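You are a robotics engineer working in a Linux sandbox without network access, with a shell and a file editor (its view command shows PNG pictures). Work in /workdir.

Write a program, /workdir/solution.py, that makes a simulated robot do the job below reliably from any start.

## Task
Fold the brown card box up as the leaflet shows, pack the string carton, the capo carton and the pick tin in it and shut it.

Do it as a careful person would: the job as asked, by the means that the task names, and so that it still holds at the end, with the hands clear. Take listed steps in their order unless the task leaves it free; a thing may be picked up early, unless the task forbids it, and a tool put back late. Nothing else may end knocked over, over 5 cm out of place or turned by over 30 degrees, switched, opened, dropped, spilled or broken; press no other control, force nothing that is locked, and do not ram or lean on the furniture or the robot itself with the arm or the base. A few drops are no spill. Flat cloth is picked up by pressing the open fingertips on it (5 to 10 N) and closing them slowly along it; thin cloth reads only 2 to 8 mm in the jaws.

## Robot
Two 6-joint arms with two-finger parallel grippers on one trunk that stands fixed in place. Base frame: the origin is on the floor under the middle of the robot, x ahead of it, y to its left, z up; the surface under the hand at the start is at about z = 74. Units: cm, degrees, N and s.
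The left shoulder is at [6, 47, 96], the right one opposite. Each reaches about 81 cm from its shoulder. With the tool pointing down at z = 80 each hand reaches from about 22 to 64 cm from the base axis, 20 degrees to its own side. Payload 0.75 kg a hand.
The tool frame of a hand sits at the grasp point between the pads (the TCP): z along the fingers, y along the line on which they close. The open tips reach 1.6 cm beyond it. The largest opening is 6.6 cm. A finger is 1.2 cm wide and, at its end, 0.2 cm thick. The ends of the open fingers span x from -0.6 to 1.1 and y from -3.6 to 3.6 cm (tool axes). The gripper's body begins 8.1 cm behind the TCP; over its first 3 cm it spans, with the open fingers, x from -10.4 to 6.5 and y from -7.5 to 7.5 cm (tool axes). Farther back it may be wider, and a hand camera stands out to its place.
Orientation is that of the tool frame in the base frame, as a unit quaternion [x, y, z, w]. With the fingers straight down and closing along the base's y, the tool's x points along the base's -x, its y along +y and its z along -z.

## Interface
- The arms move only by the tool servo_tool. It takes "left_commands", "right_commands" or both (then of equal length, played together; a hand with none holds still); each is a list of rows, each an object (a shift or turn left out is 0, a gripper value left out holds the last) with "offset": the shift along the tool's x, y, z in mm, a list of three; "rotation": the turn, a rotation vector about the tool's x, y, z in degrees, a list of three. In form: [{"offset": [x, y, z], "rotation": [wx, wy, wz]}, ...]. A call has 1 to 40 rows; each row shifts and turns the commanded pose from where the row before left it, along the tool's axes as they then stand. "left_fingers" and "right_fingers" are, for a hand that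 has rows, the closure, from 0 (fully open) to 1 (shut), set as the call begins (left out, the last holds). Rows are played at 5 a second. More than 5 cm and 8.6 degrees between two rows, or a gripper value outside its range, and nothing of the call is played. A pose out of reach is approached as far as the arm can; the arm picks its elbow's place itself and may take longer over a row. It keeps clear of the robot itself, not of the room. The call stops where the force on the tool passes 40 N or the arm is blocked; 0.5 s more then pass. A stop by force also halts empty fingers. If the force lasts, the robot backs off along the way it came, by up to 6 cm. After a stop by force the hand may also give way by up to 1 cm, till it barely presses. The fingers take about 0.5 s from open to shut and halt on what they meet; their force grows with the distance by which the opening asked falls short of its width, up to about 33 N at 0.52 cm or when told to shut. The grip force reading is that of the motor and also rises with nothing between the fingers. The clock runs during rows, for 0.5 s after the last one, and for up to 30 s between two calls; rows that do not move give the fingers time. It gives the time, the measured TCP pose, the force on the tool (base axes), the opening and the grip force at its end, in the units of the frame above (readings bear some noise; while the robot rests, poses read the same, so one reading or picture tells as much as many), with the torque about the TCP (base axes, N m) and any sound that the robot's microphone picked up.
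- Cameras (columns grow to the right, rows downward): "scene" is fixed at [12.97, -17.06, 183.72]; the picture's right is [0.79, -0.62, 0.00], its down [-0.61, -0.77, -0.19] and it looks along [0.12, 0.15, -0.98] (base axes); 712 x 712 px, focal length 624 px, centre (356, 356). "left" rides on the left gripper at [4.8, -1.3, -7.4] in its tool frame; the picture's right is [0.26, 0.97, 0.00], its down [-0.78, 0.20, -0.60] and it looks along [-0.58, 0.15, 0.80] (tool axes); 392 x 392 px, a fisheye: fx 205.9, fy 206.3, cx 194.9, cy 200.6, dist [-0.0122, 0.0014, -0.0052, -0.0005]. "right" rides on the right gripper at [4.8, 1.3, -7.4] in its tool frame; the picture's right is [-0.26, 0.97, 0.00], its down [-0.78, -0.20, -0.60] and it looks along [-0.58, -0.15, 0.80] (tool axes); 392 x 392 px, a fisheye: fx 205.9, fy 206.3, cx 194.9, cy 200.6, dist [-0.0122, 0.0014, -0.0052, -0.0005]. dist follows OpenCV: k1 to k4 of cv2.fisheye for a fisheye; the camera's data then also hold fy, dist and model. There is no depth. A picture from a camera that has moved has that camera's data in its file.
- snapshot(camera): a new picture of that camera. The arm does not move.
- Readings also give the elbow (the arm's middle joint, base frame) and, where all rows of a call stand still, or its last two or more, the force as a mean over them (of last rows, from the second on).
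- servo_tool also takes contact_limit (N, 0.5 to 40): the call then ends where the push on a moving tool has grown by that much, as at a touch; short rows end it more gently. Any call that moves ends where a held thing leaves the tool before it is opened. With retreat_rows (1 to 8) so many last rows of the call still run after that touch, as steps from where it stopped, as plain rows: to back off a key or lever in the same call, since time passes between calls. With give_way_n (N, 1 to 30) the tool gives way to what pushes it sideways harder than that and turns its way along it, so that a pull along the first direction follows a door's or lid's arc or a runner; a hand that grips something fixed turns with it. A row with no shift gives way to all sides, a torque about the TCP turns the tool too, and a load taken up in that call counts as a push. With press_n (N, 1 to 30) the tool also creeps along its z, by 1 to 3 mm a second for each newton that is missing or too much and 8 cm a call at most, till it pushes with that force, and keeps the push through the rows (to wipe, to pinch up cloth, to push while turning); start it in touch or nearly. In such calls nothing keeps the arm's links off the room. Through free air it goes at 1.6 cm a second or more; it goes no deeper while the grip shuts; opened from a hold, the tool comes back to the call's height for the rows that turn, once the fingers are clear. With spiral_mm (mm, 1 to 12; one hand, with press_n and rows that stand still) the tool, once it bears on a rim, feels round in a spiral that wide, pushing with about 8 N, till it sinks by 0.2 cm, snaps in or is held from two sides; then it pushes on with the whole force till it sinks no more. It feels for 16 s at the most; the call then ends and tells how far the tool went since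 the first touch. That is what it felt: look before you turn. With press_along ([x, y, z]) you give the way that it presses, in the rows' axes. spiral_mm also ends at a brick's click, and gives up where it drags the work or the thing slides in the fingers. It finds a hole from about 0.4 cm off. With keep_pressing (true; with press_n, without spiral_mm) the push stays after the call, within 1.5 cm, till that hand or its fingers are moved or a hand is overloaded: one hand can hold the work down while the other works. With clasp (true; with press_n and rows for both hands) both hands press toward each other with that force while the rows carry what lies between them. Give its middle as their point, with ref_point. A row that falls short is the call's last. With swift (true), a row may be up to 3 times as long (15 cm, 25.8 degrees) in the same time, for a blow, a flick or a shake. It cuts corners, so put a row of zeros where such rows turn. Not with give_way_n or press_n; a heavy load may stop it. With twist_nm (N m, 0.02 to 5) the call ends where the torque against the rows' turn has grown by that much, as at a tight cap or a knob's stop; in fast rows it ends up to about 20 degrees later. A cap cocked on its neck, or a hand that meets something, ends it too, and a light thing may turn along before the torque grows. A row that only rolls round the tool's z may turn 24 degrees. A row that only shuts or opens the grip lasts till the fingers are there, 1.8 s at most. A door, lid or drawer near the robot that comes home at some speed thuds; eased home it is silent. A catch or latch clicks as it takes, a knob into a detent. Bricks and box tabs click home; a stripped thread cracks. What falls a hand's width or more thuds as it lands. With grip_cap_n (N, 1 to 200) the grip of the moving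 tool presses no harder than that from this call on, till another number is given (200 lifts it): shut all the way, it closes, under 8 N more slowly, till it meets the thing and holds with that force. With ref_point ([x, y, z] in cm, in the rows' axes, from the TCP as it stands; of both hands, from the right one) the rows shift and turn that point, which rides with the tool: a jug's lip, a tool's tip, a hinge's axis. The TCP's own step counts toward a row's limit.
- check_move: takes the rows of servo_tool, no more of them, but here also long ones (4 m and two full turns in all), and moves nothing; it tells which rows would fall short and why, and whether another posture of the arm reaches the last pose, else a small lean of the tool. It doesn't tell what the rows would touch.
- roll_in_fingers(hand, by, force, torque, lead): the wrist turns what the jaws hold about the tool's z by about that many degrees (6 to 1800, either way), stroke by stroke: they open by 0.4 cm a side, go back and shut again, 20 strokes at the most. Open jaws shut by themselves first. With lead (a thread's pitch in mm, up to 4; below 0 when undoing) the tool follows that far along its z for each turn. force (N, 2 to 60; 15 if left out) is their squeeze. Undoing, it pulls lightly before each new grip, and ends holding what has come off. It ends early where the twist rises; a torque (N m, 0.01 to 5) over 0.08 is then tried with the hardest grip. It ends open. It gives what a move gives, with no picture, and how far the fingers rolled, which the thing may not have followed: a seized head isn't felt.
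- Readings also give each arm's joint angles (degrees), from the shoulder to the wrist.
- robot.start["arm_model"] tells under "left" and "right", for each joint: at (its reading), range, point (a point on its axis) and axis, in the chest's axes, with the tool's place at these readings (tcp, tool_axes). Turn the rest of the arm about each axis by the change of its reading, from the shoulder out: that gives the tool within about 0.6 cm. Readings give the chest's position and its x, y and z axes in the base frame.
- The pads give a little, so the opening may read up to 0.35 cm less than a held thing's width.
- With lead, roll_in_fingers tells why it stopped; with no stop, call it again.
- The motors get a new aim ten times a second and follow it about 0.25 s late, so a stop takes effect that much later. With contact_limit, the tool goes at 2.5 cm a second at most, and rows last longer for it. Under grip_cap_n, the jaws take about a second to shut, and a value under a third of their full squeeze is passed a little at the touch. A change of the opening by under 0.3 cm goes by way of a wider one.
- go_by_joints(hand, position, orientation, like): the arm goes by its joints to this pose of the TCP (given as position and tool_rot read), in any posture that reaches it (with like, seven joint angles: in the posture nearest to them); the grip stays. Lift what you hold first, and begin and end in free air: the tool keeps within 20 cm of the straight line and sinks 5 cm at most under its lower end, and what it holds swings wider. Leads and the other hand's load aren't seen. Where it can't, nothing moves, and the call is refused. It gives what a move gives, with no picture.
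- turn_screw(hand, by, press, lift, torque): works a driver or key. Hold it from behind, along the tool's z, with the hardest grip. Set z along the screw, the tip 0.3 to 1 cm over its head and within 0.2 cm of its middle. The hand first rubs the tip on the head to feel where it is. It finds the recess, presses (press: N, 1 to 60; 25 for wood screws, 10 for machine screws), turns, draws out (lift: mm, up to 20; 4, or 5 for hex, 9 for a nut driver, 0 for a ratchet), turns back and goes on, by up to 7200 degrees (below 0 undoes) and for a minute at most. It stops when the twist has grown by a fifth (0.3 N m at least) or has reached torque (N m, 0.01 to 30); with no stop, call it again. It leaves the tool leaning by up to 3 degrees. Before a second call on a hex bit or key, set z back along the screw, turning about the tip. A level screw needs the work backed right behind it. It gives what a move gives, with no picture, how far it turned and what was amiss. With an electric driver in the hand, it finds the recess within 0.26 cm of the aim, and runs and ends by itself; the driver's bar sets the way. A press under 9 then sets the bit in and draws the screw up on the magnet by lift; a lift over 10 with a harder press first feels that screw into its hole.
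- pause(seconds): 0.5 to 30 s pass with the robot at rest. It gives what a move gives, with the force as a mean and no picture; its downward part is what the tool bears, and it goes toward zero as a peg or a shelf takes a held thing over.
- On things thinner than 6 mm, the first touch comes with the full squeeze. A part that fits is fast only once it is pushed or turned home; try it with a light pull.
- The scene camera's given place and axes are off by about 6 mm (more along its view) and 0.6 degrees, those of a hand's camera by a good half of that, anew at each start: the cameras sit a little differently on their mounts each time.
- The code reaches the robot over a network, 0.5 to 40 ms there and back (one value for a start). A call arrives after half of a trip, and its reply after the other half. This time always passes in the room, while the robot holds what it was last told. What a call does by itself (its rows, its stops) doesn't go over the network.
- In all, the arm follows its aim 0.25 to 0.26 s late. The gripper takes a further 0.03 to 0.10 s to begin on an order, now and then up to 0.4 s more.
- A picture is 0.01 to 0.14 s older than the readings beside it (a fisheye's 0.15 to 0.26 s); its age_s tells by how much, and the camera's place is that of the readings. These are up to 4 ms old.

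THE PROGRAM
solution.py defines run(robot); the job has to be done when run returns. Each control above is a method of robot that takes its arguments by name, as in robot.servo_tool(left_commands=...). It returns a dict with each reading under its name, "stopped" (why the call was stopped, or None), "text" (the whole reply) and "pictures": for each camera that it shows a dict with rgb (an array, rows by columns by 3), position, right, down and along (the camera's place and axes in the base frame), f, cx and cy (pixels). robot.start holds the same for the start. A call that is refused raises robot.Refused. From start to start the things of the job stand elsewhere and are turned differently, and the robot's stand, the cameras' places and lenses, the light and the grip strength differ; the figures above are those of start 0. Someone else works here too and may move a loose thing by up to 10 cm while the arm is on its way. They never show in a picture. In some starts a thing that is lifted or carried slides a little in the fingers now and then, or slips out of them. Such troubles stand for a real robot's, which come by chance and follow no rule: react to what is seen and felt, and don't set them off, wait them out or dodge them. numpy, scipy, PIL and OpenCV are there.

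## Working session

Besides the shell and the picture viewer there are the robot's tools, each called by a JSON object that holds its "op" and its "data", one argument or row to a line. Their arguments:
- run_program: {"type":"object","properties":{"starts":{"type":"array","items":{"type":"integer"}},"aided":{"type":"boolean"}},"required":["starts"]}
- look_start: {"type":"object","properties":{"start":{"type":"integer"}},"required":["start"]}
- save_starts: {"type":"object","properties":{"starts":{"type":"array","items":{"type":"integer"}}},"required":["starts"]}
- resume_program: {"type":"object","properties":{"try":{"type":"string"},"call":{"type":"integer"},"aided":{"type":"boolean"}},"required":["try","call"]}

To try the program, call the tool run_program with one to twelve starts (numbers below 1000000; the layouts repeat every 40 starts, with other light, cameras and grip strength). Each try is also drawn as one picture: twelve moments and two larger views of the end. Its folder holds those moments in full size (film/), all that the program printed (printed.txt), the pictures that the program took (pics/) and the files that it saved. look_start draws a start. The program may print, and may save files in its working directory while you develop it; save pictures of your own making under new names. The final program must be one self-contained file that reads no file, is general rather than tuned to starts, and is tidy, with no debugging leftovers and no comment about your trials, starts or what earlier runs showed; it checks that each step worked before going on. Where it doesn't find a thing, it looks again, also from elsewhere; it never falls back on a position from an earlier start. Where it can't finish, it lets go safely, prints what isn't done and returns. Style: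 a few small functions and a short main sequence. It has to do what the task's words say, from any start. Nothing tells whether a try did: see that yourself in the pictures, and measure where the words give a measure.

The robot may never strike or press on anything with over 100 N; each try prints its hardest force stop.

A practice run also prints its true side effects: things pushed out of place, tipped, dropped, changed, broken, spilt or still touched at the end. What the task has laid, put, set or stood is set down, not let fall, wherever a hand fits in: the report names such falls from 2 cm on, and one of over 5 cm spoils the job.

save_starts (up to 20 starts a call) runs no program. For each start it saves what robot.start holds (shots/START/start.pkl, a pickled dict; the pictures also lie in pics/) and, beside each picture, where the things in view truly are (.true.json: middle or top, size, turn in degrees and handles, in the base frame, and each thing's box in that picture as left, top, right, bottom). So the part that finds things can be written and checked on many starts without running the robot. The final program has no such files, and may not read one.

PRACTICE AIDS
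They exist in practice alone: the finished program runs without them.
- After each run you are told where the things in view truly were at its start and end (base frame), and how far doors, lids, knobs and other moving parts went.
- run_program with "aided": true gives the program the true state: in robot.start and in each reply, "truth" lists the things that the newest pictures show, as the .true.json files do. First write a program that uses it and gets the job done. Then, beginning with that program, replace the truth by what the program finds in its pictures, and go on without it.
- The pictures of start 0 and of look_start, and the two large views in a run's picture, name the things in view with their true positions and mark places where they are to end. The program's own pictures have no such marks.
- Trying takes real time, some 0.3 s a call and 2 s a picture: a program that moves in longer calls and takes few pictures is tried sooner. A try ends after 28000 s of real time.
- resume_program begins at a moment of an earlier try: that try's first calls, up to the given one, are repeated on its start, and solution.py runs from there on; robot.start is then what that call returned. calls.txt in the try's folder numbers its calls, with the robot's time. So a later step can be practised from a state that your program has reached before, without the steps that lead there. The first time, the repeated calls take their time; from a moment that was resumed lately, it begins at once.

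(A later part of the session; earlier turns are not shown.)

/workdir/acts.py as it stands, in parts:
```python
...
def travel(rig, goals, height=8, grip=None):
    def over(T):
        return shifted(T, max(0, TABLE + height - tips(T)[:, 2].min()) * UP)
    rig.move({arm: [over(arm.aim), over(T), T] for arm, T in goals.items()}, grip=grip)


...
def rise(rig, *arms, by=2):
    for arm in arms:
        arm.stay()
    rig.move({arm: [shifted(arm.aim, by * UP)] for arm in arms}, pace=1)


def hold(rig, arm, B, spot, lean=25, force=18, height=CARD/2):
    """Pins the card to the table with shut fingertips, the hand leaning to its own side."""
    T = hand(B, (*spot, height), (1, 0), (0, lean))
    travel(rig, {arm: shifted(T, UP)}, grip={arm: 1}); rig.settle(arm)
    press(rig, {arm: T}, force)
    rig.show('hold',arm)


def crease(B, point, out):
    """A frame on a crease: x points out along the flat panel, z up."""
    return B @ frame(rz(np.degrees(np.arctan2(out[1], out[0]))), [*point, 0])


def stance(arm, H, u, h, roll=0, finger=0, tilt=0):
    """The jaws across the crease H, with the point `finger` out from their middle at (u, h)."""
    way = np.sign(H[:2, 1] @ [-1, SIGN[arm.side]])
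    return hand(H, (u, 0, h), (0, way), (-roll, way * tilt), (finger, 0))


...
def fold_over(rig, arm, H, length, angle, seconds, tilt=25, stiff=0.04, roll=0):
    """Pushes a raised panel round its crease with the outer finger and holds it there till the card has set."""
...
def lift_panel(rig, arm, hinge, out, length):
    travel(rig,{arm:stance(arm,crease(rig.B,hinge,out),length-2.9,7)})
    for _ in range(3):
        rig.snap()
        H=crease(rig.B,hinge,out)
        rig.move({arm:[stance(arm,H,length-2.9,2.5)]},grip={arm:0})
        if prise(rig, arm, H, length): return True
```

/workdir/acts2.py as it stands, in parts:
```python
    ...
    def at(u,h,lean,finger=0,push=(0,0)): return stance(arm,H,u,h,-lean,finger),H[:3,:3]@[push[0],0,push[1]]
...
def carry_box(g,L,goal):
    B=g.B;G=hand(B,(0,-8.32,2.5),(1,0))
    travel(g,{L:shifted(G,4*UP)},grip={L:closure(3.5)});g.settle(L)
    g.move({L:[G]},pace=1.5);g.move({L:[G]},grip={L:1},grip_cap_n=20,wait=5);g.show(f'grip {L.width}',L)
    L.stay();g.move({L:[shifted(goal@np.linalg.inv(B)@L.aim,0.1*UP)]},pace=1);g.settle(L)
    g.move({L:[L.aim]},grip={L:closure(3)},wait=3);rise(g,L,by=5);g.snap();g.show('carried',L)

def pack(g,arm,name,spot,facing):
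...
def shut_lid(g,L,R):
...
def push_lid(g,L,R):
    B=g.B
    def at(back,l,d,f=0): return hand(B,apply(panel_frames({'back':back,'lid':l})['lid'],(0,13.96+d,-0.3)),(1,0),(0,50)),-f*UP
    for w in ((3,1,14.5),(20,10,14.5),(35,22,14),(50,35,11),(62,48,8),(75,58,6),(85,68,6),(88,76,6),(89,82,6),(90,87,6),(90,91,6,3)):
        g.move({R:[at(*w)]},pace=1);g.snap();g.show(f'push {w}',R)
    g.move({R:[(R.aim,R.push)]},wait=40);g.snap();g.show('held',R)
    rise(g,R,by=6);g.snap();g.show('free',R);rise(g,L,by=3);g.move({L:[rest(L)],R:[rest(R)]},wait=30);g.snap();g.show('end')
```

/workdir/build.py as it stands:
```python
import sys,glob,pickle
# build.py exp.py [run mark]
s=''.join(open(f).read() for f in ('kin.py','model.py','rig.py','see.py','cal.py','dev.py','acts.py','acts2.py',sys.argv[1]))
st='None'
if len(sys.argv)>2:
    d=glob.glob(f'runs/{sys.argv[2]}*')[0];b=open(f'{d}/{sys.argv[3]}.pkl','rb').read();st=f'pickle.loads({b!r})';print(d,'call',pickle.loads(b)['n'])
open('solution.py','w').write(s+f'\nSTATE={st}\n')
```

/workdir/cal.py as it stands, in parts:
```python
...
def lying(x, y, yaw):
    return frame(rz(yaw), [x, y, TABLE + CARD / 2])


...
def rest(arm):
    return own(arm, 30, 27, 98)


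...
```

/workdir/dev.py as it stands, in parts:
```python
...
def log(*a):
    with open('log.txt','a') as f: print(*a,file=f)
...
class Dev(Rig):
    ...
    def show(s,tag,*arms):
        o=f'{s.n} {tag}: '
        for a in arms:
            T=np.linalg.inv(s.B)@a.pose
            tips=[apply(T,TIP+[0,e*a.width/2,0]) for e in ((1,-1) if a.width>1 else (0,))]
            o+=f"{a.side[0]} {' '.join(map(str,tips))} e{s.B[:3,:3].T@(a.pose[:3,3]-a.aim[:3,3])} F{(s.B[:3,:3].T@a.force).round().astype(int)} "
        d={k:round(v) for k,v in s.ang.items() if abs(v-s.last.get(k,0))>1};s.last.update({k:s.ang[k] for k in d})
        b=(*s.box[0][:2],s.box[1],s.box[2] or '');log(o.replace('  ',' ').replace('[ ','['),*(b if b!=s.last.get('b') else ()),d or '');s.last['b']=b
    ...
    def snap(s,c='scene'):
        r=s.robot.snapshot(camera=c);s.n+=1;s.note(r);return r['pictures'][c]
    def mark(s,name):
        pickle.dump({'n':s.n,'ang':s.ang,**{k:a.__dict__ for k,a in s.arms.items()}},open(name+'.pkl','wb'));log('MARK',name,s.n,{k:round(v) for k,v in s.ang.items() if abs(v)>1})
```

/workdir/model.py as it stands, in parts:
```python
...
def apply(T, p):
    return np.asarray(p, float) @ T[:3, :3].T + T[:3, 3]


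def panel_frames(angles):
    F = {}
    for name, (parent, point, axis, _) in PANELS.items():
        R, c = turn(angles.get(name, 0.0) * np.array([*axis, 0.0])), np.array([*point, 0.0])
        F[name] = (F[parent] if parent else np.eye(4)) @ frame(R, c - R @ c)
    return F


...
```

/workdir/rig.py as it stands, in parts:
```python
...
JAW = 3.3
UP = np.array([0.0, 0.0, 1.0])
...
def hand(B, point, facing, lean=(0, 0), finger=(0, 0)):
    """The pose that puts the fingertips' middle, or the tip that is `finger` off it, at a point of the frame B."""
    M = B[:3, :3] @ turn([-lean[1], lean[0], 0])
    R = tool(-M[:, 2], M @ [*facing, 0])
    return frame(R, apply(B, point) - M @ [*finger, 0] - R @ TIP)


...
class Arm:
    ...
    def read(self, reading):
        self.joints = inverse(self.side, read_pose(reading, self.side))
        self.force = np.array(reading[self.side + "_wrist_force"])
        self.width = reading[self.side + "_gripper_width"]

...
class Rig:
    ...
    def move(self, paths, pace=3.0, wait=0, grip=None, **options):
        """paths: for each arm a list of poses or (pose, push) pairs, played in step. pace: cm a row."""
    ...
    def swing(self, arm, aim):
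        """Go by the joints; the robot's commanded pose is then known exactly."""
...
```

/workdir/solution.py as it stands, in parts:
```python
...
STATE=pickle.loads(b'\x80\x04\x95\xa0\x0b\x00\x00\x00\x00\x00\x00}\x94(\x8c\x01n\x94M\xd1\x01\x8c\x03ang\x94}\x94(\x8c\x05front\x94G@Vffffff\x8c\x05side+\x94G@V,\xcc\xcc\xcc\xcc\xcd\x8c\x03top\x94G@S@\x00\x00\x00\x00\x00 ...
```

View /workdir/start0/pics/000_scene.png

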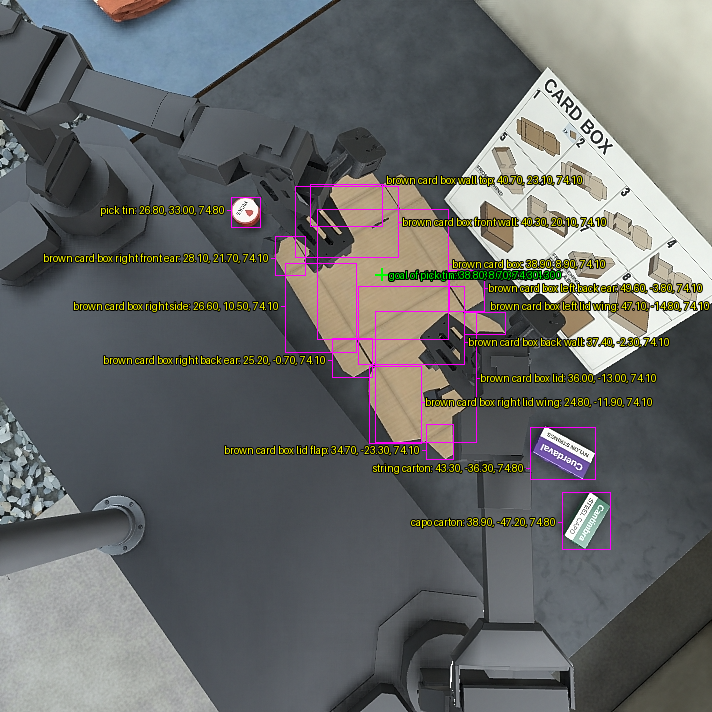

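```bash
cd /workdir
cat > e27.py <<'E'
def run(robot):
    g=Dev(robot,STATE);L,R=g.L,g.R;g.snap();g.show('start',L,R)
    carry_box(g,L,lying(39,10,180));travel(g,{L:rest(L)})
    h,o,Ln,tilt,roll,a=((9.2,25.5),(1,0),4.58,25,0,155)
    lift_panel(g,R,h,o,Ln);rise(g,R,by=4)
    travel(g,{R:hand(g.B,(4,30,10),(0,1),(0,20))})
    hold(g,L,g.B,(0,16),lean=-38);g.snap()
    H=crease(g.B,h,o)
    travel(g,{R:stance(R,H,Ln+0.8,1.5,roll,JAW,tilt)},grip={R:0});g.snap()
    fold_over(g,R,crease(g.B,h,o),Ln,a,6,tilt,0.03,roll);g.snap();g.show('done',R)
    rise(g,L);travel(g,{R:rest(R)})
    carry_box(g,L,lying(35,-2,180));travel(g,{L:rest(L)})
    pack(g,R,'string carton',(-3.3,3.0),(1,0))
    pack(g,R,'capo carton',(-3.3,-3.1),(1,0));travel(g,{R:rest(R)})
    pack(g,L,'pick tin',(5,0),(1,0));travel(g,{L:rest(L)})
    g.swing(R,rest(R));g.swing(L,rest(L));g.snap()
    g.mark('packed')
    shut_lid(g,L,R)
E
python3 - <<'E'
s=open('acts2.py').read()
s=s.replace("        g.move({R:[at(*w)]},pace=1);g.snap();g.show(f'push {w}',R)\n","        g.move({R:[at(*w)]},pace=1);g.snap();g.show(f'push {w}',R)\n        if np.linalg.norm(R.force)>22: break\n")
open('acts2.py','w').write(s)
E
python3 build.py e27.py 041 wings
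```

```text
runs/041_start32 call 366
```

{"op": "resume_program", "data": {
  "try": "041_start32",
  "call": 366,
  "aided": true
}}

```text
start 32: the program ran to its end; ended at 928 s after 152 calls; force stops 0; side effects: none; picture: runs/044_start32/film.png
truly, at the start (base frame, cm): brown card box middle [35.5, 6.3, 74.1], turned 168.0 degrees; string carton middle [36.6, -40.9, 74.8], turned -72.0 degrees; brown card box inside top [35.5, 6.1, 74.3], turned 168.0 degrees; capo carton middle [50.9, -27.3, 74.8], turned -43.0 degrees; pick tin middle [30.6, 34.7, 74.8], turned -61.0 degrees; brown card box front wall middle [37.8, 17.4, 74.1], turned to -0.0 degrees (shut 90.0, open 0.0); brown card box right side middle [23.5, 8.8, 74.1], turned to 0.0 degrees (shut 90.0, open 0.0); brown card box wall top middle [38.4, 20.3, 74.1], turned to -0.0 degrees (shut 90.0, open 0.0); brown card box right front ear middle [25.8, 19.8, 74.1], turned to -0.0 degrees (shut 90.0, open 0.0); brown card box back wall middle [33.2, -4.8, 74.1], turned to -0.0 degrees (shut 90.0, open 0.0); brown card box left side middle [47.6, 3.8, 74.1], turned to 0.0 degrees (shut 90.0, open 0.0); brown card box inner wall middle [39.0, 23.2, 74.1], turned to -0.0 degrees (shut 90.0, open 0.0); brown card box lid middle [31.0, -15.4, 74.1], turned to 0.0 degrees (shut 90.0, open 0.0); brown card box left front ear middle [49.8, 14.8, 74.1], turned to -0.0 degrees (shut 90.0, open 0.0); brown card box right lid wing middle [19.9, -13.5, 74.1], turned to 0.0 degrees (shut 90.0, open 0.0); brown card box right back ear middle [21.2, -2.3, 74.1], turned to 0.0 degrees (shut 90.0, open 0.0)
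truly, at the end (base frame, cm): brown card box middle [34.8, -2.1, 74.1], turned 180.0 degrees; brown card box inside top [34.8, -2.3, 74.3], turned 180.0 degrees; capo carton middle [37.9, 0.8, 75.1], turned 0.0 degrees; pick tin middle [30.1, -2.4, 75.1], turned -61.0 degrees; brown card box lid middle [34.8, -11.4, 86.1], turned to 56.0 degrees (shut 90.0, open 0.0); brown card box lid flap middle [34.8, -6.8, 92.9], turned to 96.5 degrees (shut 90.0, open 0.0); brown card box right lid wing middle [25.8, -9.3, 85.8], turned to 95.5 degrees (shut 90.0, open 0.0); brown card box left lid wing middle [44.1, -9.4, 85.8], turned to 87.9 degrees (shut 90.0, open 0.0); brown card box back wall middle [34.8, -12.4, 76.3], turned to 52.3 degrees (shut 90.0, open 0.0); brown card box right back ear middle [28.1, -10.4, 76.8], turned to 88.5 degrees (shut 90.0, open 0.0); brown card box wall top middle [34.9, 6.3, 79.5], turned to 76.6 degrees (shut 90.0, open 0.0); brown card box left back ear middle [41.5, -10.5, 76.8], turned to 88.5 degrees (shut 90.0, open 0.0); brown card box right front ear middle [28.2, 6.3, 76.8], turned to 89.6 degrees (shut 90.0, open 0.0); brown card box front wall middle [34.9, 6.6, 76.8], turned to 89.6 degrees (shut 90.0, open 0.0); brown card box inner wall middle [34.9, 5.9, 77.0], turned to 102.4 degrees (shut 90.0, open 0.0); brown card box right side middle [25.2, -2.0, 76.8], turned to 89.5 degrees (shut 90.0, open 0.0)
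truly, parts that move: brown card box front wall turns from 90 (shut) to 0 (open) degrees: -0 at the start, -0 to 90.4 on the way, 89.6 at the end; brown card box right side turns from 90 (shut) to 0 (open) degrees: 0 at the start, 0 to 89.5 on the way, 89.5 at the end; brown card box wall top turns from 90 (shut) to 0 (open) degrees: -0 at the start, -0 to 79.1 on the way, 76.6 at the end; brown card box right front ear turns from 90 (shut) to 0 (open) degrees: -0 at the start, -0 to 90.3 on the way, 89.6 at the end; brown card box back wall turns from 90 (shut) to 0 (open) degrees: -0 at the start, -0.1 to 90.5 on the way, 52.3 at the end; brown card box left side turns from 90 (shut) to 0 (open) degrees: 0 at the start, 0 to 89.5 on the way, 89.5 at the end; brown card box inner wall turns from 90 (shut) to 0 (open) degrees: -0 at the start, -0 to 102.7 on the way, 102.4 at the end; brown card box lid turns from 90 (shut) to 0 (open) degrees: 0 at the start, -0.5 to 92 on the way, 56 at the end
```

```bash
cd /workdir && ./L | tail -42
```

```text
403 fold 45: r [13.03 25.5  1.76] [6.4 25.4  1.69] e[0.63 -0.07 -0.2 ] F[4 -1 -6]  {'wing+': 34}
404 fold 90: r [9.68 25.38 3.51] [3.05 25.32 3.49] e[0.32 -0.16 0.02] F[8 3 2]  {'wing+': 86}
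405 fold 155: r [6.15 25.36 1.33] [-0.48 25.37 1.32] e[0.03 -0.14 -0.27] F[6 2 6]  {'wing+': 161}
406 held: r [6.14 25.35 1.22] [-0.49 25.38 1.21] e[0.02 -0.14 -0.38] F[4 1 5]  {'wing+': 162}
408 done: r [10.64 25.3  6.39] [4.01 25.34 6.42] e[-0.21 -0.18 -0.07] F[-2 0 -4]  {'wing+': 96}
416 grip 0.84: l [-0.15 -8.5  2.6 ] e[-0.1  0.02 0.1 ] F[0 1 5]  38.7 9.6 179.0  {'inner': 102}
423 carried: l [0.05 -10.21  7.69] [0.04 -7.27 7.67] e[0.1 -0.12 0.02] F[1 0 -4]  34.7 -2.3 179.0  {'top': 77}
{'name': 'string carton', 'centre': [36.6, -40.9, 74.8], 'size': [9.5, 5.0, 1.7], 'yaw': -72.0, 'tilt': 0, 'foot_top_z': [74.0, 75.7]}
428 grip 4.86: r [-4.74 37.87 0.04] [-0.13 39.43 0.04] e[0.14 0.08 -0.17] F[-2 0 4]  
431 down 4.86: r [-3.32 0.34 0.36] [-3.34 5.2  0.35] e[-0.03 -0.22 -0.18] F[0 0 3]  
[-3.15  2.85  0.96  1.  ] -1.0
{'name': 'capo carton', 'centre': [51.5, -27.7, 74.8], 'size': [8.5, 4.0, 1.7], 'yaw': -42.0, 'tilt': 0, 'foot_top_z': [74.0, 75.7]}
438 grip 3.92: r [-18.55 23.61 -0.16] [-15.97 26.57 -0.15] e[-0.03 -0.01 -0.37] F[2 0 4]  {'bear-': 86}
443 down 3.92: r [-3.19 -5.34 0.51] [-3.21 -1.42 0.49] e[0.1 -0.28 -0.04] F[-1 -1 2]  
[-2.95 -2.85  0.96  1.  ] 0.0
{'name': 'pick tin', 'centre': [30.6, 34.7, 74.8], 'size': [5.2, 5.2, 1.7], 'yaw': -61.0, 'tilt': 0, 'foot_top_z': [74.0, 75.7]}
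454 grip 5.1: l [5.02 -39.4  0.19] [4.97 -34.3  0.19] e[0.25 -0.23 -0.02] F[-1 0 5]  34.7 -2.0 179.0  
457 down 5.1: l [4.96 -2.25 0.71] [4.96 2.85 0.76] e[-0.04 0.29 0.19] F[-2 3 2]  
[4.69 0.38 0.96 1.  ] -62.0
MARK packed 464 {'front': 90, 'side+': 89, 'top': 77, 'fear+': 90, 'side-': 89, 'inner': 102, 'fear-': 90, 'wing+': 96, 'bear+': 90, 'flap': 96, 'wing-': 88, 'bear-': 86}
471 hold: l [-0.11 -8.43 5.63] e[-0.01 0.01 -0.01] F[2 -1 12]  
474 wing: r [-9.19 24.01 2.05] e[0.01 0.1 -0.15] F[2 1 2]  34.7 -2.1 179.0  {'wing-': 90}
476 lift 20: r [-9.27 22.3  7.41] e[-0.21 0.35 -0.4 ] F[0 2 -6]  34.7 -2.1 179.0 1 {'back': 13, 'lid': 9, 'wing-': 89}
478 lift 40: r [-9.2 18.57 11.94] e[-0.42 0.5 -0.29] F[7 8 0]  34.8 -2.1 180.0  {'lid': 12}
480 lift 60: r [-9.3 13.01 14.8 ] e[-0.46 0.34 0.02] F[8 13 0]  34.9 -2.1 180.0  {'back': 58}
485 let go: r [-7.85 19.12 13.7 ] [-10.37 19.14 13.72] e[-0.22 0.13 -0.05] F[-1 1 -5]  34.8 -2.1 180.0  {'back': 22, 'lid': 0}
487 behind: r [0.55 33.85 1.21] e[0.06 -0.05 0.02] F[3 -2 3]  
MARK behind 487 {'front': 90, 'side+': 89, 'top': 77, 'fear+': 90, 'back': 22, 'side-': 89, 'inner': 102, 'fear-': 90, 'wing+': 96, 'bear+': 90, 'flap': 96, 'wing-': 88, 'bear-': 87}
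489 push (3, 1, 14.5): r [-0.12 28.45 0.81] e[-0.12 0.01 -0.17] F[4 1 4]  
491 push (20, 10, 14.5): r [-0.14 26.42 8.76] e[-0.14 0.07 -0.04] F[-3 0 -5]  {'back': 29, 'lid': 1}
493 push (35, 22, 14): r [-0.19 20.93 14.49] e[-0.19 0.04 -0.12] F[-1 2 -4]  {'back': 48, 'lid': 6}
495 push (50, 35, 11): r [-0.37 13.48 14.76] e[-0.35 0.16 -0.23] F[5 5 1]  {'back': 66, 'lid': 9}
497 push (62, 48, 8): r [-0.32 8.71 12.15] e[-0.31 0.02 -0.15] F[4 5 4]  {'back': 85, 'bear-': 89}
499 push (75, 58, 6): r [-0.58 6.03 9.91] e[-0.56 -0.11 0.19] F[3 6 5]  {'back': 90, 'lid': 28}
501 push (85, 68, 6): r [-0.6  4.13 8.2 ] e[-0.58 0.23 -0.07] F[4 7 6]  {'lid': 58}
503 push (88, 76, 6): r [-0.6  3.52 7.31] e[-0.58 0.38 0.06] F[5 9 8]  {'lid': 70}
505 push (89, 82, 6): r [-0.63 3.17 6.62] e[-0.6  0.32 0.08] F[4 6 5]  {'lid': 78}
507 push (90, 87, 6): r [-0.64 2.98 6.09] e[-0.61 0.32 0.17] F[4 7 7]  {'lid': 84, 'flap': 101}
509 push (90, 91, 6, 3): r [-0.35 2.68 5.39] e[-0.33 0.03 -0.11] F[2 3 6]  {'lid': 91, 'flap': 98}
512 held: r [-0.23 2.63 5.34] e[-0.31 -0.02 -0.16] F[1 2 6]  34.9 -2.1 180.0  {'flap': 96}
514 free: r [-0.4  2.48 11.21] e[-0.16 -0.15 -0.11] F[0 1 -5]  {'back': 82, 'lid': 58}
518 end:  34.8 -2.1 180.0  {'back': 52, 'lid': 56, 'bear+': 88}
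```

```bash
cd /workdir
cat e24.py; cat runs/041*/log.txt | cut -c1-200 | head -70
```

```text
def run(robot):
    g=Dev(robot,STATE);L,R=g.L,g.R;g.snap();g.show('start',L,R)
    g.swing(L,rest(L))
    P=[((-9.2,25.5),(-1,0),4.58,25,0,138),((9.2,25.5),(1,0),4.58,25,0,138),((0,30.26),(0,1),4.49,0,-15,162)]
    for h,o,Ln,*_ in P:
        lift_panel(g,R,h,o,Ln);rise(g,R,by=4)
    travel(g,{R:hand(g.B,(0,30,10),(1,0),(0,20))})
    hold(g,L,g.B,(0,16),lean=-38);g.snap();g.mark('wlift')
    for h,o,Ln,tilt,roll,a in P:
        H=crease(g.B,h,o)
        travel(g,{R:stance(R,H,Ln+0.8,1.5,roll,JAW,tilt)},grip={R:0});g.snap()
        fold_over(g,R,crease(g.B,h,o),Ln,a,5,tilt,0.045,roll);g.snap();g.show('done',R)
    rise(g,L);travel(g,{L:rest(L)},height=10);g.swing(R,rest(R));g.swing(L,rest(L));g.snap()
    g.mark('wings')
258 start: l [0.28 -1.15 11.89] [0.32 1.84 11.9 ] e[0.3  0.35 -0.1 ] F[6 -6 -1] r [1.48 31.12 23.86] e[-0.14 -0.4  0. ] F[-4 -6 1]  38.5 3.4 167.0  {'front': 90, 'side+': 89, 'top': 79, 'fear+': 90, '
269 shut w4.67: r [-8.91 25.42 0.08] [-13.57 25.49 -0.18] e[-0.14 0.02 -0.05] F[0 1 15]  38.6 3.3 168.0  
271 rolled w4.17: r [-9.37 25.17 0.22] [-12.67 25.21  2.77] e[0.21 -0.13 -0.03] F[-5 -2 20]  38.7 3.3 167.0  {'wing-': 40}
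274 rest True: r [-8.41 25.34 1.35] [-14.97 25.24  1.37] e[-0.2  0.06 0.07] F[5 5 2]  38.6 3.3 166.0  {'wing-': 18}
  ! 276 right hand out of reach, approached as far as the arm can: row 10 (row 10: the arm would meet the robot's body; short by 0.4 cm and 0.0 degrees)
  ! 278 right hand out of reach, approached as far as the arm can: row 1 (row 1: the arm would meet the robot's body; short by 3.1 cm and 1.0 degrees)
  ! 279 right hand out of reach, approached as far as the arm can: row 1 (row 1: the arm would meet the robot's body; short by 1.9 cm and 1.0 degrees)
  ! 280 right hand out of reach, approached as far as the arm can: row 1 (row 1: the arm would meet the robot's body; short by 0.5 cm and 0.0 degrees)
282 shut w3.38: r [12.4 25.67 6.88] [9.02 25.69 6.87] e[0.12 0.29 -0.24] F[0 3 2]  
284 rolled w3.38: r [10.91 26.05 7.91] [8.2 26.08 5.89] e[-0.78 0.55 -1.11] F[3 3 2]  
287 rest False: r [14.62 25.31 8.39] [8.05 25.34 8.35] e[0.14 -0.16 0.19] F[-2 -7 -2]  
  ! 289 right hand out of reach, approached as far as the arm can: row 1 (row 1: the arm would meet the robot's body; short by 3.3 cm and 1.0 degrees)
  ! 290 right hand out of reach, approached as far as the arm can: row 1 (row 1: the arm would meet the robot's body; short by 1.9 cm and 1.0 degrees)
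  ! 291 right hand out of reach, approached as far as the arm can: row 1 (row 1: the arm would meet the robot's body; short by 0.5 cm and 0.0 degrees)
293 shut w3.38: r [13.  25.44 8.04] [9.62 25.45 8.06] e[0.05 0.12 -0.11] F[-1 -1 1]  
295 rolled w3.38: r [11.32 26.01 9.36] [8.61 26.03 7.34] e[-0.95 0.5 -0.84] F[3 3 1]  
298 rest False: r [14.59 25.24 9.75] [8.01 25.2  9.73] e[0.12 -0.26 0.39] F[-2 -6 -2]  
  ! 300 right hand out of reach, approached as far as the arm can: row 1 (row 1: the arm would meet the robot's body; short by 0.7 cm and 0.0 degrees)
  ! 301 right hand out of reach, approached as far as the arm can: row 1 (row 1: the arm would meet the robot's body; short by 1.9 cm and 1.0 degrees)
  ! 302 right hand out of reach, approached as far as the arm can: row 1 (row 1: the arm would meet the robot's body; short by 0.5 cm and 0.0 degrees)
  ! 303 right hand out of reach, approached as far as the arm can: row 2 (row 2: the arm would meet the robot's body; short by 0.3 cm and 0.0 degrees)
304 shut w3.41: r [12.94 25.49 7.53] [9.53 25.47 7.54] e[0.02 0.13 -0.14] F[0 3 2]  
306 rolled w3.41: r [11.43 26.66 8.1 ] [8.7 26.73 6.05] e[-0.78 1.14 -1.62] F[3 3 3]  
309 rest False: r [14.6 25.78 8.6 ] [8.03 25.76 8.55] e[0.12 0.24 -0.28] F[-2 -6 -3]  
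320 shut w4.16: r [0.24 30.43 0.06] [0.28 34.59 -0.18] e[0.05 -0.01 -0.03] F[0 1 18]  38.5 2.9 166.0  
322 rolled w4.13: r [0.16 30.26 0.24] [0.18 33.54 2.75] e[0.2 -0.16 0.15] F[2 8 30]  {'flap': 41}
325 rest True: r [0.08 29.4  1.06] [0.09 35.98 1.1 ] e[0.17 0.14 -0.19] F[-2 -5 -4]  38.6 3.7 166.0  {'flap': 18}
333 hold: l [-0.15 15.94 0.13] e[-0.04 0.09 -0.04] F[7 -8 24]  38.7 3.6 166.0  
MARK wlift 334 {'front': 90, 'side+': 89, 'top': 79, 'fear+': 90, 'side-': 89, 'inner': 100, 'fear-': 90, 'bear+': 90, 'flap': 18, 'wing-': 18, 'bear-': 90}
338 fold 45: r [-6.08 25.66 1.81] [-12.66 25.7  1.87] e[-0.32 0.27 -0.09] F[-6 -2 -5]  38.7 3.5 166.0  {'wing-': 37}
339 fold 90: r [-3.  25.59 3.44] [-9.58 25.65 3.48] e[-0.26 0.21 -0.02] F[-6 -1 -3]  {'wing-': 84}
340 fold 138: r [0.28 25.66 2.02] [-6.3 25.63 2.04] e[0.38 0.22 -0.4 ] F[-4 -1 4]  {'wing-': 146}
341 held: r [0.4 25.72 1.9 ] [-6.18 25.68 1.91] e[0.5  0.28 -0.53] F[-3 -1 4]  {'wing-': 150}
343 done: r [-4.24 25.33 6.39] [-10.82 25.35  6.43] e[0.  -0.07 -0.07] F[0 0 -4]  {'wing-': 88}
  ! 344 right hand out of reach, approached as far as the arm can: row 8 (row 8: the arm would meet the robot's body; short by 0.7 cm and 0.0 degrees)
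  ! wrist right [ 55.7   0.5 143.4  33.9  13.7 -53. ]
  ! 346 right hand out of reach, approached as far as the arm can: row 1 (row 1: the arm would meet the robot's body; short by 1.2 cm and 1.0 degrees)
  ! 347 right hand out of reach, approached as far as the arm can: row 1 (row 1: the arm would meet the robot's body; short by 1.1 cm and 1.0 degrees)
347 fold 45: r [14.2 25.73 7.73] [7.62 25.76 7.73] e[0. 0. 0.] F[-3 -3 -2]  
  ! 348 right hand out of reach, approached as far as the arm can: row 1 (row 1: the arm would meet the robot's body; short by 1.0 cm and 0.0 degrees)
348 fold 90: r [14.2 25.73 7.73] [7.62 25.76 7.73] e[0. 0. 0.] F[-2 -3 -1]  
  ! wrist right [  40.2   16.8  137.    68.2   13.4 -102. ]
349 fold 138: r [6.21 25.79 2.12] [-0.37 25.84 2.14] e[-0.48 0.3 -0.3 ] F[3 4 1]  
  ! wrist right [  40.1   16.8  136.9   68.1   13.5 -102. ]
350 held: r [6.11 25.73 2.13] [-0.47 25.8  2.16] e[-0.57 0.26 -0.28] F[3 2 2]  
352 done: r [10.93 25.47 6.44] [4.35 25.46 6.41] e[0.09 -0.04 -0.05] F[-1 1 -4]  
356 fold 45: r [-0.03 27.33 3.33] [0.02 33.7  1.66] e[-0.01 0.34 -0.22] F[-1 5 -5]  {'flap': 34}
357 fold 90: r [-0.04 24.  4.92] [-0.01 30.36 3.23] e[-0.02 -0.03 -0.16] F[2 9 2]  {'flap': 88}
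358 fold 162: r [-0.04 20.67 2.68] [-0.04 27.01 0.95] e[-0.04 -0.04 -0.22] F[0 3 6]  {'flap': 165}
359 held: r [0.03 20.63 2.6 ] [-0.01 26.99 0.89] e[0.01 -0.08 -0.29] F[0 4 6]  {'flap': 166}
361 done: r [0.27 25.51 8.03] [0.25 31.88 6.34] e[0.26 -0.02 -0.06] F[0 0 -5]  {'flap': 97}
MARK wings 366 {'front': 90, 'side+': 89, 'top': 79, 'fear+': 90, 'side-': 89, 'inner': 100, 'fear-': 90, 'bear+': 90, 'flap': 97, 'wing-': 88, 'bear-': 90}
```

```bash
cd /workdir && cat > e28.py <<'E'
def tuck(g,L,R):
    B=g.B
    def at(back,l,d,f=0): return hand(B,apply(panel_frames({'back':back,'lid':l})['lid'],(0,13.96+d,-0.3)),(1,0),(0,50)),-f*UP
    def left(y,z): return hand(B,(0,y,z),(1,0),(0,-55))
    g.move({R:[at(*w) for w in ((3,1,14.5),(20,10,14.5),(35,22,14),(50,35,11),(62,48,8),(75,58,6),(84,65,6))]},pace=1);g.snap();g.show('half',R)
    rise(g,L,by=0.7);g.move({L:[hand(B,(0,-12,7),(0,-1),(0,-35)),left(-14,9)]});g.snap();g.show('left off',L,R);g.mark('half')
    g.move({R:[at(88,76,6)]},pace=1);g.snap();g.show('low',R)
    for p in ((-11,8.6),(-9,8.2),(-7.6,7.8),(-6.9,7.6)):
        g.move({L:[left(*p)]},pace=1);g.snap();g.show(f'flap {p}',L,R)
    g.move({R:[at(89,83,6)],L:[left(-7.1,6.6)]},pace=1);g.snap();g.show('in',L,R)
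    g.move({L:[left(-11,8)]},pace=1);g.snap();g.show('off',L,R)
    for w in ((90,87,6),(90,91,6,3),(90,91,6,8)):
        g.move({R:[at(*w)]},pace=1);g.snap();g.show(f'push {w}',R)
    g.move({R:[(R.aim,R.push)]},wait=40);g.snap();g.show('held',R)
    rise(g,R,by=6);g.snap();g.show('free',R);g.move({L:[rest(L)],R:[rest(R)]},wait=30);g.snap();g.show('end');log(g.ang)
push_lid=tuck
def run(robot):
    g=Dev(robot,STATE);L,R=g.L,g.R;g.snap();g.show('start',L,R)
    g.swing(L,rest(L))
    carry_box(g,L,lying(39,8,180));travel(g,{L:rest(L)})
    P=[((-9.2,25.5),(-1,0),4.58,25,0,142),((9.2,25.5),(1,0),4.58,25,0,150),((0,30.26),(0,1),4.49,0,0,110)]
    for h,o,Ln,*_ in P:
        lift_panel(g,R,h,o,Ln);rise(g,R,by=4)
    travel(g,{R:hand(g.B,(0,30,10),(1,0),(0,20))})
    hold(g,L,g.B,(0,16),lean=-38);g.snap()
    for h,o,Ln,tilt,roll,a in P:
        H=crease(g.B,h,o)
        travel(g,{R:stance(R,H,Ln+0.8,1.5,roll,JAW,tilt)},grip={R:0});g.snap()
        fold_over(g,R,crease(g.B,h,o),Ln,a,5,tilt,0.035,roll);g.snap();g.show('done',R)
    rise(g,L);travel(g,{R:rest(R)})
    carry_box(g,L,lying(35,-2,180));travel(g,{L:rest(L)})
    pack(g,R,'string carton',(-3.3,3.0),(1,0))
    pack(g,R,'capo carton',(-3.3,-3.1),(1,0));travel(g,{R:rest(R)})
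    pack(g,L,'pick tin',(5,0),(1,0));travel(g,{L:rest(L)})
    g.swing(R,rest(R));g.swing(L,rest(L));g.snap()
    g.mark('packed')
    shut_lid(g,L,R)
E
python3 build.py e28.py 039 front
```

```text
runs/039_start32 call 257
```

{"op": "resume_program", "data": {
  "try": "039_start32",
  "call": 257,
  "aided": true
}}

```text
start 32: the program crashed; ended at 878 s after 234 calls; force stops 1, the hardest at 40 N; side effects: order box lid is still touched; picture: runs/045_start32/film.png
truly, at the start (base frame, cm): brown card box middle [35.5, 6.3, 74.1], turned 168.0 degrees; string carton middle [36.6, -40.9, 74.8], turned -72.0 degrees; brown card box inside top [35.5, 6.1, 74.3], turned 168.0 degrees; capo carton middle [50.9, -27.3, 74.8], turned -43.0 degrees; pick tin middle [30.6, 34.7, 74.8], turned -61.0 degrees; brown card box front wall middle [37.8, 17.4, 74.1], turned to -0.0 degrees (shut 90.0, open 0.0); brown card box right side middle [23.5, 8.8, 74.1], turned to 0.0 degrees (shut 90.0, open 0.0); brown card box wall top middle [38.4, 20.3, 74.1], turned to -0.0 degrees (shut 90.0, open 0.0); brown card box right front ear middle [25.8, 19.8, 74.1], turned to -0.0 degrees (shut 90.0, open 0.0); brown card box back wall middle [33.2, -4.8, 74.1], turned to -0.0 degrees (shut 90.0, open 0.0); brown card box left side middle [47.6, 3.8, 74.1], turned to 0.0 degrees (shut 90.0, open 0.0); brown card box inner wall middle [39.0, 23.2, 74.1], turned to -0.0 degrees (shut 90.0, open 0.0); brown card box lid middle [31.0, -15.4, 74.1], turned to 0.0 degrees (shut 90.0, open 0.0); brown card box left front ear middle [49.8, 14.8, 74.1], turned to -0.0 degrees (shut 90.0, open 0.0); brown card box right lid wing middle [19.9, -13.5,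 74.1], turned to 0.0 degrees (shut 90.0, open 0.0); brown card box right back ear middle [21.2, -2.3, 74.1], turned to 0.0 degrees (shut 90.0, open 0.0)
truly, at the end (base frame, cm): brown card box middle [36.2, -0.6, 74.1], turned -180.0 degrees; brown card box inside top [36.2, -0.8, 74.3], turned -180.0 degrees; capo carton middle [39.6, 2.2, 75.1], turned -1.0 degrees; pick tin middle [31.6, -0.9, 75.1], turned -60.0 degrees; brown card box lid middle [36.2, -7.1, 80.5], turned to 125.3 degrees (shut 90.0, open 0.0); brown card box wall top middle [36.2, 7.7, 79.5], turned to 76.3 degrees (shut 90.0, open 0.0); brown card box front wall middle [36.2, 8.1, 76.8], turned to 89.6 degrees (shut 90.0, open 0.0); brown card box inner wall middle [36.2, 7.4, 77.0], turned to 102.7 degrees (shut 90.0, open 0.0); brown card box lid flap middle [36.2, 1.9, 83.5], turned to 60.3 degrees (shut 90.0, open 0.0); brown card box right front ear middle [29.4, 7.7, 76.9], turned to 89.6 degrees (shut 90.0, open 0.0); brown card box left back ear middle [43.2, -7.7, 76.9], turned to 113.7 degrees (shut 90.0, open 0.0); brown card box back wall middle [36.2, -11.7, 75.2], turned to 24.2 degrees (shut 90.0, open 0.0); brown card box right lid wing middle [27.4, -5.7, 78.9], turned to 101.1 degrees (shut 90.0, open 0.0); brown card box left lid wing middle [47.3, -7.1, 81.3], turned to -21.6 degrees (shut 90.0, open 0.0); brown card box right back ear middle [27.0, -6.0, 76.8], turned to 170.2 degrees (shut 90.0, open 0.0); brown card box left side middle [45.9, -0.6, 76.8], turned to 88.1 degrees (shut 90.0, open 0.0)
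truly, parts that move: brown card box front wall turns from 90 (shut) to 0 (open) degrees: -0 at the start, -0 to 90.5 on the way, 89.6 at the end; brown card box right side turns from 90 (shut) to 0 (open) degrees: 0 at the start, 0 to 88.8 on the way, 88.7 at the end; brown card box wall top turns from 90 (shut) to 0 (open) degrees: -0 at the start, -0 to 79.1 on the way, 76.3 at the end; brown card box right front ear turns from 90 (shut) to 0 (open) degrees: -0 at the start, -0 to 90.5 on the way, 89.6 at the end; brown card box back wall turns from 90 (shut) to 0 (open) degrees: -0 at the start, -0.7 to 24.2 on the way, 24.2 at the end; brown card box left side turns from 90 (shut) to 0 (open) degrees: 0 at the start, 0 to 88.8 on the way, 88.1 at the end; brown card box inner wall turns from 90 (shut) to 0 (open) degrees: -0 at the start, -0 to 102.9 on the way, 102.7 at the end; brown card box lid turns from 90 (shut) to 0 (open) degrees: 0 at the start, -0.1 to 125.9 on the way, 125.3 at the end
Traceback (most recent call last):
  File "solution.py", line 725, in run
    shut_lid(g,L,R)
    ~~~~~~~~^^^^^^^
  File "solution.py", line 680, in shut_lid
    push_lid(g,L,R)
    ~~~~~~~~^^^^^^^
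  File "solution.py", line 703, in tuck
    rise(g,R,by=6);g.snap();g.show('free',R);g.move({L:[rest(L)],R:[rest(R)]},wait=30);g.snap();g.show('end');log(g.ang)
    ~~~~^^^^^^^^^^
  File "solution.py", line 538, in rise
    rig.move({arm: [shifted(arm.aim, by * UP)] for arm in arms}, pace=1)
    ~~~~~~~~^^^^^^^^^^^^^^^^^^^^^^^^^^^^^^^^^^^^^^^^^^^^^^^^^^^^^^^^^^^^
  File "solution.py", line 285, in move
    return self.play(rows, **options)
           ~~~~~~~~~^^^^^^^^^^^^^^^^^
  File "solution.py", line 264, in play
    self.take(self.robot.servo_tool(**{arm.side + "_commands": r[i:i + 40] for arm, r in rows.items()}, **options))
              ~~~~~~~~~~~~~~~~~~~~~^^^^^^^^^^^^^^^^^^^^^^^^^^^^^^^^^^^^^^^^^^^^^^^^^^^^^^^^^^^^^^^^^^^^^^^^^^^^^^^
Refused: row 1 steps farther than a row can; nothing moved
```

```bash
cd /workdir && ./L | grep -E "held|done|!|MARK" | head -20; ./L | tail -20
```

```text
  ! 316 right hand out of reach, approached as far as the arm can: row 1 (row 1: the arm would meet the robot's body; short by 0.3 cm and 0.0 degrees)
  ! 318 right hand out of reach, approached as far as the arm can: row 1 (row 1: the arm would meet the robot's body; short by 0.4 cm and 1.0 degrees)
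  ! 319 stopped in row 15 (right hand): the force on the tool passed its limit at 40 N (the readings are from after the stop); the commanded pose is now the measured one
365 held: r [0.93 25.55 1.52] [-5.65 25.51 1.4 ] e[0.86 0.01 -0.79] F[-1 1 0]  
367 done: r [-4.37 25.63 6.54] [-10.95 25.66  6.56] e[-0.12 0.14 0.07] F[0 0 -4]  
374 held: r [6.28 25.46 1.63] [-0.3 25.5  1.61] e[0.03 -0.02 -0.24] F[7 1 4]  {'wing+': 155}
376 done: r [10.73 25.67 6.42] [4.16 25.73 6.44] e[-0.08 0.2 -0.05] F[-1 1 -5]  {'wing+': 91}
383 held: r [-0.28 22.75 3.17] [-0.19 29.36 3.16] e[-0.22 0.13 -0.06] F[3 7 2]  {'flap': 106}
385 done: r [0.06 25.45 6.13] [0.12 32.  6.18] e[0.09 0.12 -0.23] F[0 0 -5]  {'flap': 60}
MARK packed 439 {'front': 90, 'side+': 89, 'top': 76, 'fear+': 90, 'side-': 89, 'inner': 103, 'fear-': 90, 'wing+': 91, 'bear+': 90, 'flap': 60, 'bear-': 83}
MARK behind 461 {'front': 90, 'side+': 89, 'top': 76, 'fear+': 90, 'side-': 89, 'inner': 103, 'fear-': 91, 'wing+': 91, 'bear+': 90, 'flap': 60, 'bear-': 83}
MARK half 467 {'front': 90, 'side+': 89, 'top': 76, 'fear+': 90, 'back': 18, 'side-': 89, 'inner': 103, 'lid': 126, 'fear-': 91, 'wing+': 103, 'bear+': 167, 'flap': 60, 'bear-': 88}
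490 held: r [-0.11 3.24 8.27] e[-1.26 -1.05 2.7 ] F[3 5 27]  36.2 -0.6 -180.0  {'back': 24, 'wing-': -22, 'bear-': 114}
450 lift 20: r [-9.04 21.95 7.83] e[-0.07 0.02 0.02] F[-1 -1 -4]  {'fear-': 91}
452 lift 40: r [-9.23 17.74 12.07] e[-0.12 -0.16 -0.15] F[7 7 0]  
454 lift 60: r [-9.26 12.59 14.61] e[-0.15 0.02 -0.17] F[9 10 0]  
459 let go: r [-7.84 18.87 13.66] [-10.33 18.86 13.67] e[0.02 -0.04 -0.1 ] F[0 0 -4]  
461 behind: r [0.07 33.75 1.09] e[-0.03 -0.16 -0.1 ] F[2 -1 3]  
MARK behind 461 {'front': 90, 'side+': 89, 'top': 76, 'fear+': 90, 'side-': 89, 'inner': 103, 'fear-': 91, 'wing+': 91, 'bear+': 90, 'flap': 60, 'bear-': 83}
464 half: r [-0.08 4.13 8.94] e[-0.32 -0.18 0.31] F[3 4 6]  35.2 -2.2 -179.0  {'back': 17, 'lid': 126, 'wing+': 103, 'bear+': 167, 'bear-': 87}
467 left off: l [-0.05 -13.81  8.91] e[-0.01 0.1 -0.09] F[-2 1 2] r [-0.06 3.99 8.89] e[-0.32 -0.31 0.26] F[3 3 5]  
MARK half 467 {'front': 90, 'side+': 89, 'top': 76, 'fear+': 90, 'back': 18, 'side-': 89, 'inner': 103, 'lid': 126, 'fear-': 91, 'wing+': 103, 'bear+': 167, 'flap': 60, 'bear-': 88}
469 low: r [-0.08 3.74 8.55] e[-0.8 -0.27 1.27] F[5 8 15]  35.7 -1.4 -179.0  {'back': 20, 'bear+': 168, 'wing-': -4, 'bear-': 92}
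471 flap (-11, 8.6): l [0.44 -10.07  8.49] e[-0.14 0.04 -0.11] F[4 -4 2] r [-0.08 3.65 8.55] e[-0.8 -0.35 1.27] F[4 7 13]  
473 flap (-9, 8.2): l [0.56 -8.08 8.12] e[-0.04 0.03 -0.07] F[4 -4 3] r [-0.1  3.63 8.55] e[-0.82 -0.38 1.27] F[5 7 14]  {'wing-': -6}
475 flap (-7.6, 7.8): l [0.61 -6.63 7.73] e[0.  0.08 -0.07] F[4 -4 2] r [-0.1  3.61 8.55] e[-0.82 -0.4  1.27] F[5 7 14]  
477 flap (-6.9, 7.6): l [0.68 -5.89 7.7 ] e[0.06 0.12 0.1 ] F[3 -5 3] r [-0.1  3.6  8.54] e[-0.82 -0.41 1.26] F[5 7 12]  
479 in: l [1.07 -5.56 6.72] e[0.11 0.25 0.13] F[-1 1 3] r [-0.05 3.54 8.49] e[-1.04 -0.55 2.01] F[6 8 19]  36.0 -1.0 -180.0  {'back': 22, 'wing-': -8, 'bear-': 94}
481 off: l [1.05 -9.47 8.13] e[0.05 0.14 0.13] F[-5 4 -4] r [-0.08 3.59 8.46] e[-1.04 -0.61 1.98] F[4 8 20]  36.0 -0.9 -180.0  {'bear-': 95}
483 push (90, 87, 6): r [-0.14 3.49 8.45] e[-1.19 -0.73 2.47] F[5 9 23]  36.1 -0.7 180.0  {'wing+': 102, 'bear+': 169, 'wing-': -10, 'bear-': 97}
485 push (90, 91, 6, 3): r [-0.09 3.48 8.39] e[-1.24 -0.8  2.83] F[10 14 28]  36.2 -0.6 180.0  {'back': 23, 'wing-': -13, 'bear-': 101}
487 push (90, 91, 6, 8): r [-0.1  3.37 8.33] e[-1.25 -0.91 2.76] F[10 12 31]  {'wing-': -16, 'bear-': 106}
490 held: r [-0.11 3.24 8.27] e[-1.26 -1.05 2.7 ] F[3 5 27]  36.2 -0.6 -180.0  {'back': 24, 'wing-': -22, 'bear-': 114}
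```

```bash
cd /workdir && ./L | head -32; grep -n "" runs/045*/calls.txt | sed -n '268,280p' | cut -c1-200
```

```text
258 start: l [0.28 -1.15 11.89] [0.32 1.84 11.9 ] e[0.3  0.35 -0.1 ] F[6 -6 -1] r [1.48 31.12 23.86] e[-0.14 -0.4  0. ] F[-4 -6 1]  38.5 3.4 167.0  {'front': 90, 'side+': 89, 'top': 79, 'fear+': 90, 'side-': 89, 'inner':
265 grip 0.86: l [0.24 -8.54 2.56] e[0.19 -0.03 0.06] F[1 0 5]  38.5 3.2 167.0  {'inner': 102}
271 carried: l [0.34 -9.93 7.68] [0.31 -6.97 7.69] e[-0.04 0.09 -0. ] F[-1 -1 -4]  39.1 7.8 180.0  {'top': 78}
279 shut w4.08: r [-9.52 25.5  0.09] [-13.59 25.57 -0.18] e[-0.32 -0.04 -0.06] F[4 3 17]  39.3 7.8 180.0  
281 rolled w3.12: r [-9.58 25.44 0.23] [-12.04 25.48  2.15] e[0.3 -0.17 -0.14] F[-6 -1 12]  
284 rest False: r [-8.11 25.65 1.22] [-14.7  25.61  1.25] e[-0.06 -0.01 -0.05] F[8 5 2]  39.1 8.0 179.0  
291 shut w3.76: r [-9.81 25.37 0.08] [-13.56 25.42 -0.18] e[-0.31 -0.03 -0.07] F[-2 0 17]  39.2 7.9 179.0  
293 rolled w3.08: r [-9.83 25.31 0.23] [-12.25 25.35  2.12] e[0.24 -0.2 -0.05] F[-6 -1 15]  
296 rest False: r [-8.06 25.28 1.36] [-14.65 25.22  1.36] e[-0.03 -0.19 0.09] F[8 5 2]  39.1 8.0 178.0  
302 shut w3.69: r [-9.72 25.39 0.09] [-13.4  25.47 -0.17] e[-0.36 -0.04 -0.08] F[-2 -2 17]  39.2 7.9 179.0  
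304 rolled w3.09: r [-9.73 25.35 0.23] [-12.17 25.42  2.13] e[0.21 -0.22 -0.02] F[-5 1 13]  
307 rest False: r [-7.93 25.38 1.27] [-14.52 25.37  1.28] e[-0.04 -0.13 0. ] F[7 5 2]  39.1 8.0 178.0  
  ! 316 right hand out of reach, approached as far as the arm can: row 1 (row 1: the arm would meet the robot's body; short by 0.3 cm and 0.0 degrees)
317 shut w3.99: r [13.53 25.8 -0.14] [9.55 25.73 0.11] e[0.25 -0.05 -0.04] F[3 3 12]  39.0 8.0 178.0  
  ! 318 right hand out of reach, approached as far as the arm can: row 1 (row 1: the arm would meet the robot's body; short by 0.4 cm and 1.0 degrees)
  ! 319 stopped in row 15 (right hand): the force on the tool passed its limit at 40 N (the readings are from after the stop); the commanded pose is now the measured one
319 rolled w4.51: r [14.02 25.74 1.61] [9.72 25.74 0.25] e[0. 0. 0.] F[-3 -4 -1]  39.2 8.3 178.0  {'wing+': 4}
322 rest False: r [15.78 25.5  1.11] [9.25 25.76 1.1 ] e[0.27 0.16 -0.21] F[-4 -4 -6]  39.0 8.5 -180.0  
330 shut w4.43: r [13.69 25.4 -0.17] [9.26 25.41 0.09] e[0.12 -0.01 -0.07] F[6 2 20]  
332 rolled w4.23: r [12.63 25.49 2.8 ] [9.3 25.44 0.21] e[-0.08 -0.11 0.05] F[10 1 22]  38.9 8.6 -179.0  {'wing+': 46}
335 rest True: r [14.44 25.65 1.22] [7.84 25.71 1.19] e[-0.05 0.08 -0.09] F[-4 -5 -4]  39.0 8.6 -179.0  {'wing+': 21}
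346 shut w4.21: r [0.  30.34 0.08] [0.06 34.54 -0.18] e[-0.01 0.05 -0.06] F[3 0 19]  39.0 8.1 -179.0  
348 rolled w4.14: r [-0.2 30.29 0.27] [-0.16 33.57 2.8 ] e[0.  -0.15 0.16] F[2 7 25]  39.0 8.2 -179.0  {'flap': 41}
351 rest True: r [-0.32 28.71 1.24] [-0.28 35.29 1.29] e[-0.1  0.25 -0.02] F[-5 -4 -5]  {'flap': 18}
357 hold: l [0.11 15.96 0.14] e[-0.05 0.05 -0.07] F[-2 0 22]  39.1 8.1 -179.0  
362 fold 45: r [-5.88 25.6  1.93] [-12.46 25.64  1.94] e[-0.1  0.12 0.01] F[-8 -3 -6]  
363 fold 90: r [-2.35 25.43 3.2 ] [-8.93 25.42 3.15] e[0.39 -0.08 -0.3 ] F[-9 -3 -3]  
364 fold 142: r [0.85 25.56 1.49] [-5.73 25.53 1.39] e[0.78 0.03 -0.81] F[-2 -1 -2]  
365 held: r [0.93 25.55 1.52] [-5.65 25.51 1.4 ] e[0.86 0.01 -0.79] F[-1 1 0]  
367 done: r [-4.37 25.63 6.54] [-10.95 25.66  6.56] e[-0.12 0.14 0.07] F[0 0 -4]  
371 fold 45: r [12.68 25.44 1.76] [6.1 25.42 1.7 ] e[0.32 -0.08 -0.2 ] F[4 1 -7]  {'wing+': 41}
372 fold 90: r [9.38 25.43 3.37] [2.8 25.45 3.38] e[0.06 -0.06 -0.1 ] F[9 3 3]  {'wing+': 90}
268:268 493.8 s servo_tool
269:269 495.7 s servo_tool
270:270 497.5 s servo_tool
271:271 497.5 s snapshot
272:272 500.1 s servo_tool
273:273 503.9 s servo_tool
274:274 503.9 s snapshot
275:275 504.9 s servo_tool
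276:276 505.9 s servo_tool
277:277 507.0 s servo_tool
278:278 508.1 s servo_tool
279:279 514.9 s servo_tool
280:280 516.3 s servo_tool
```

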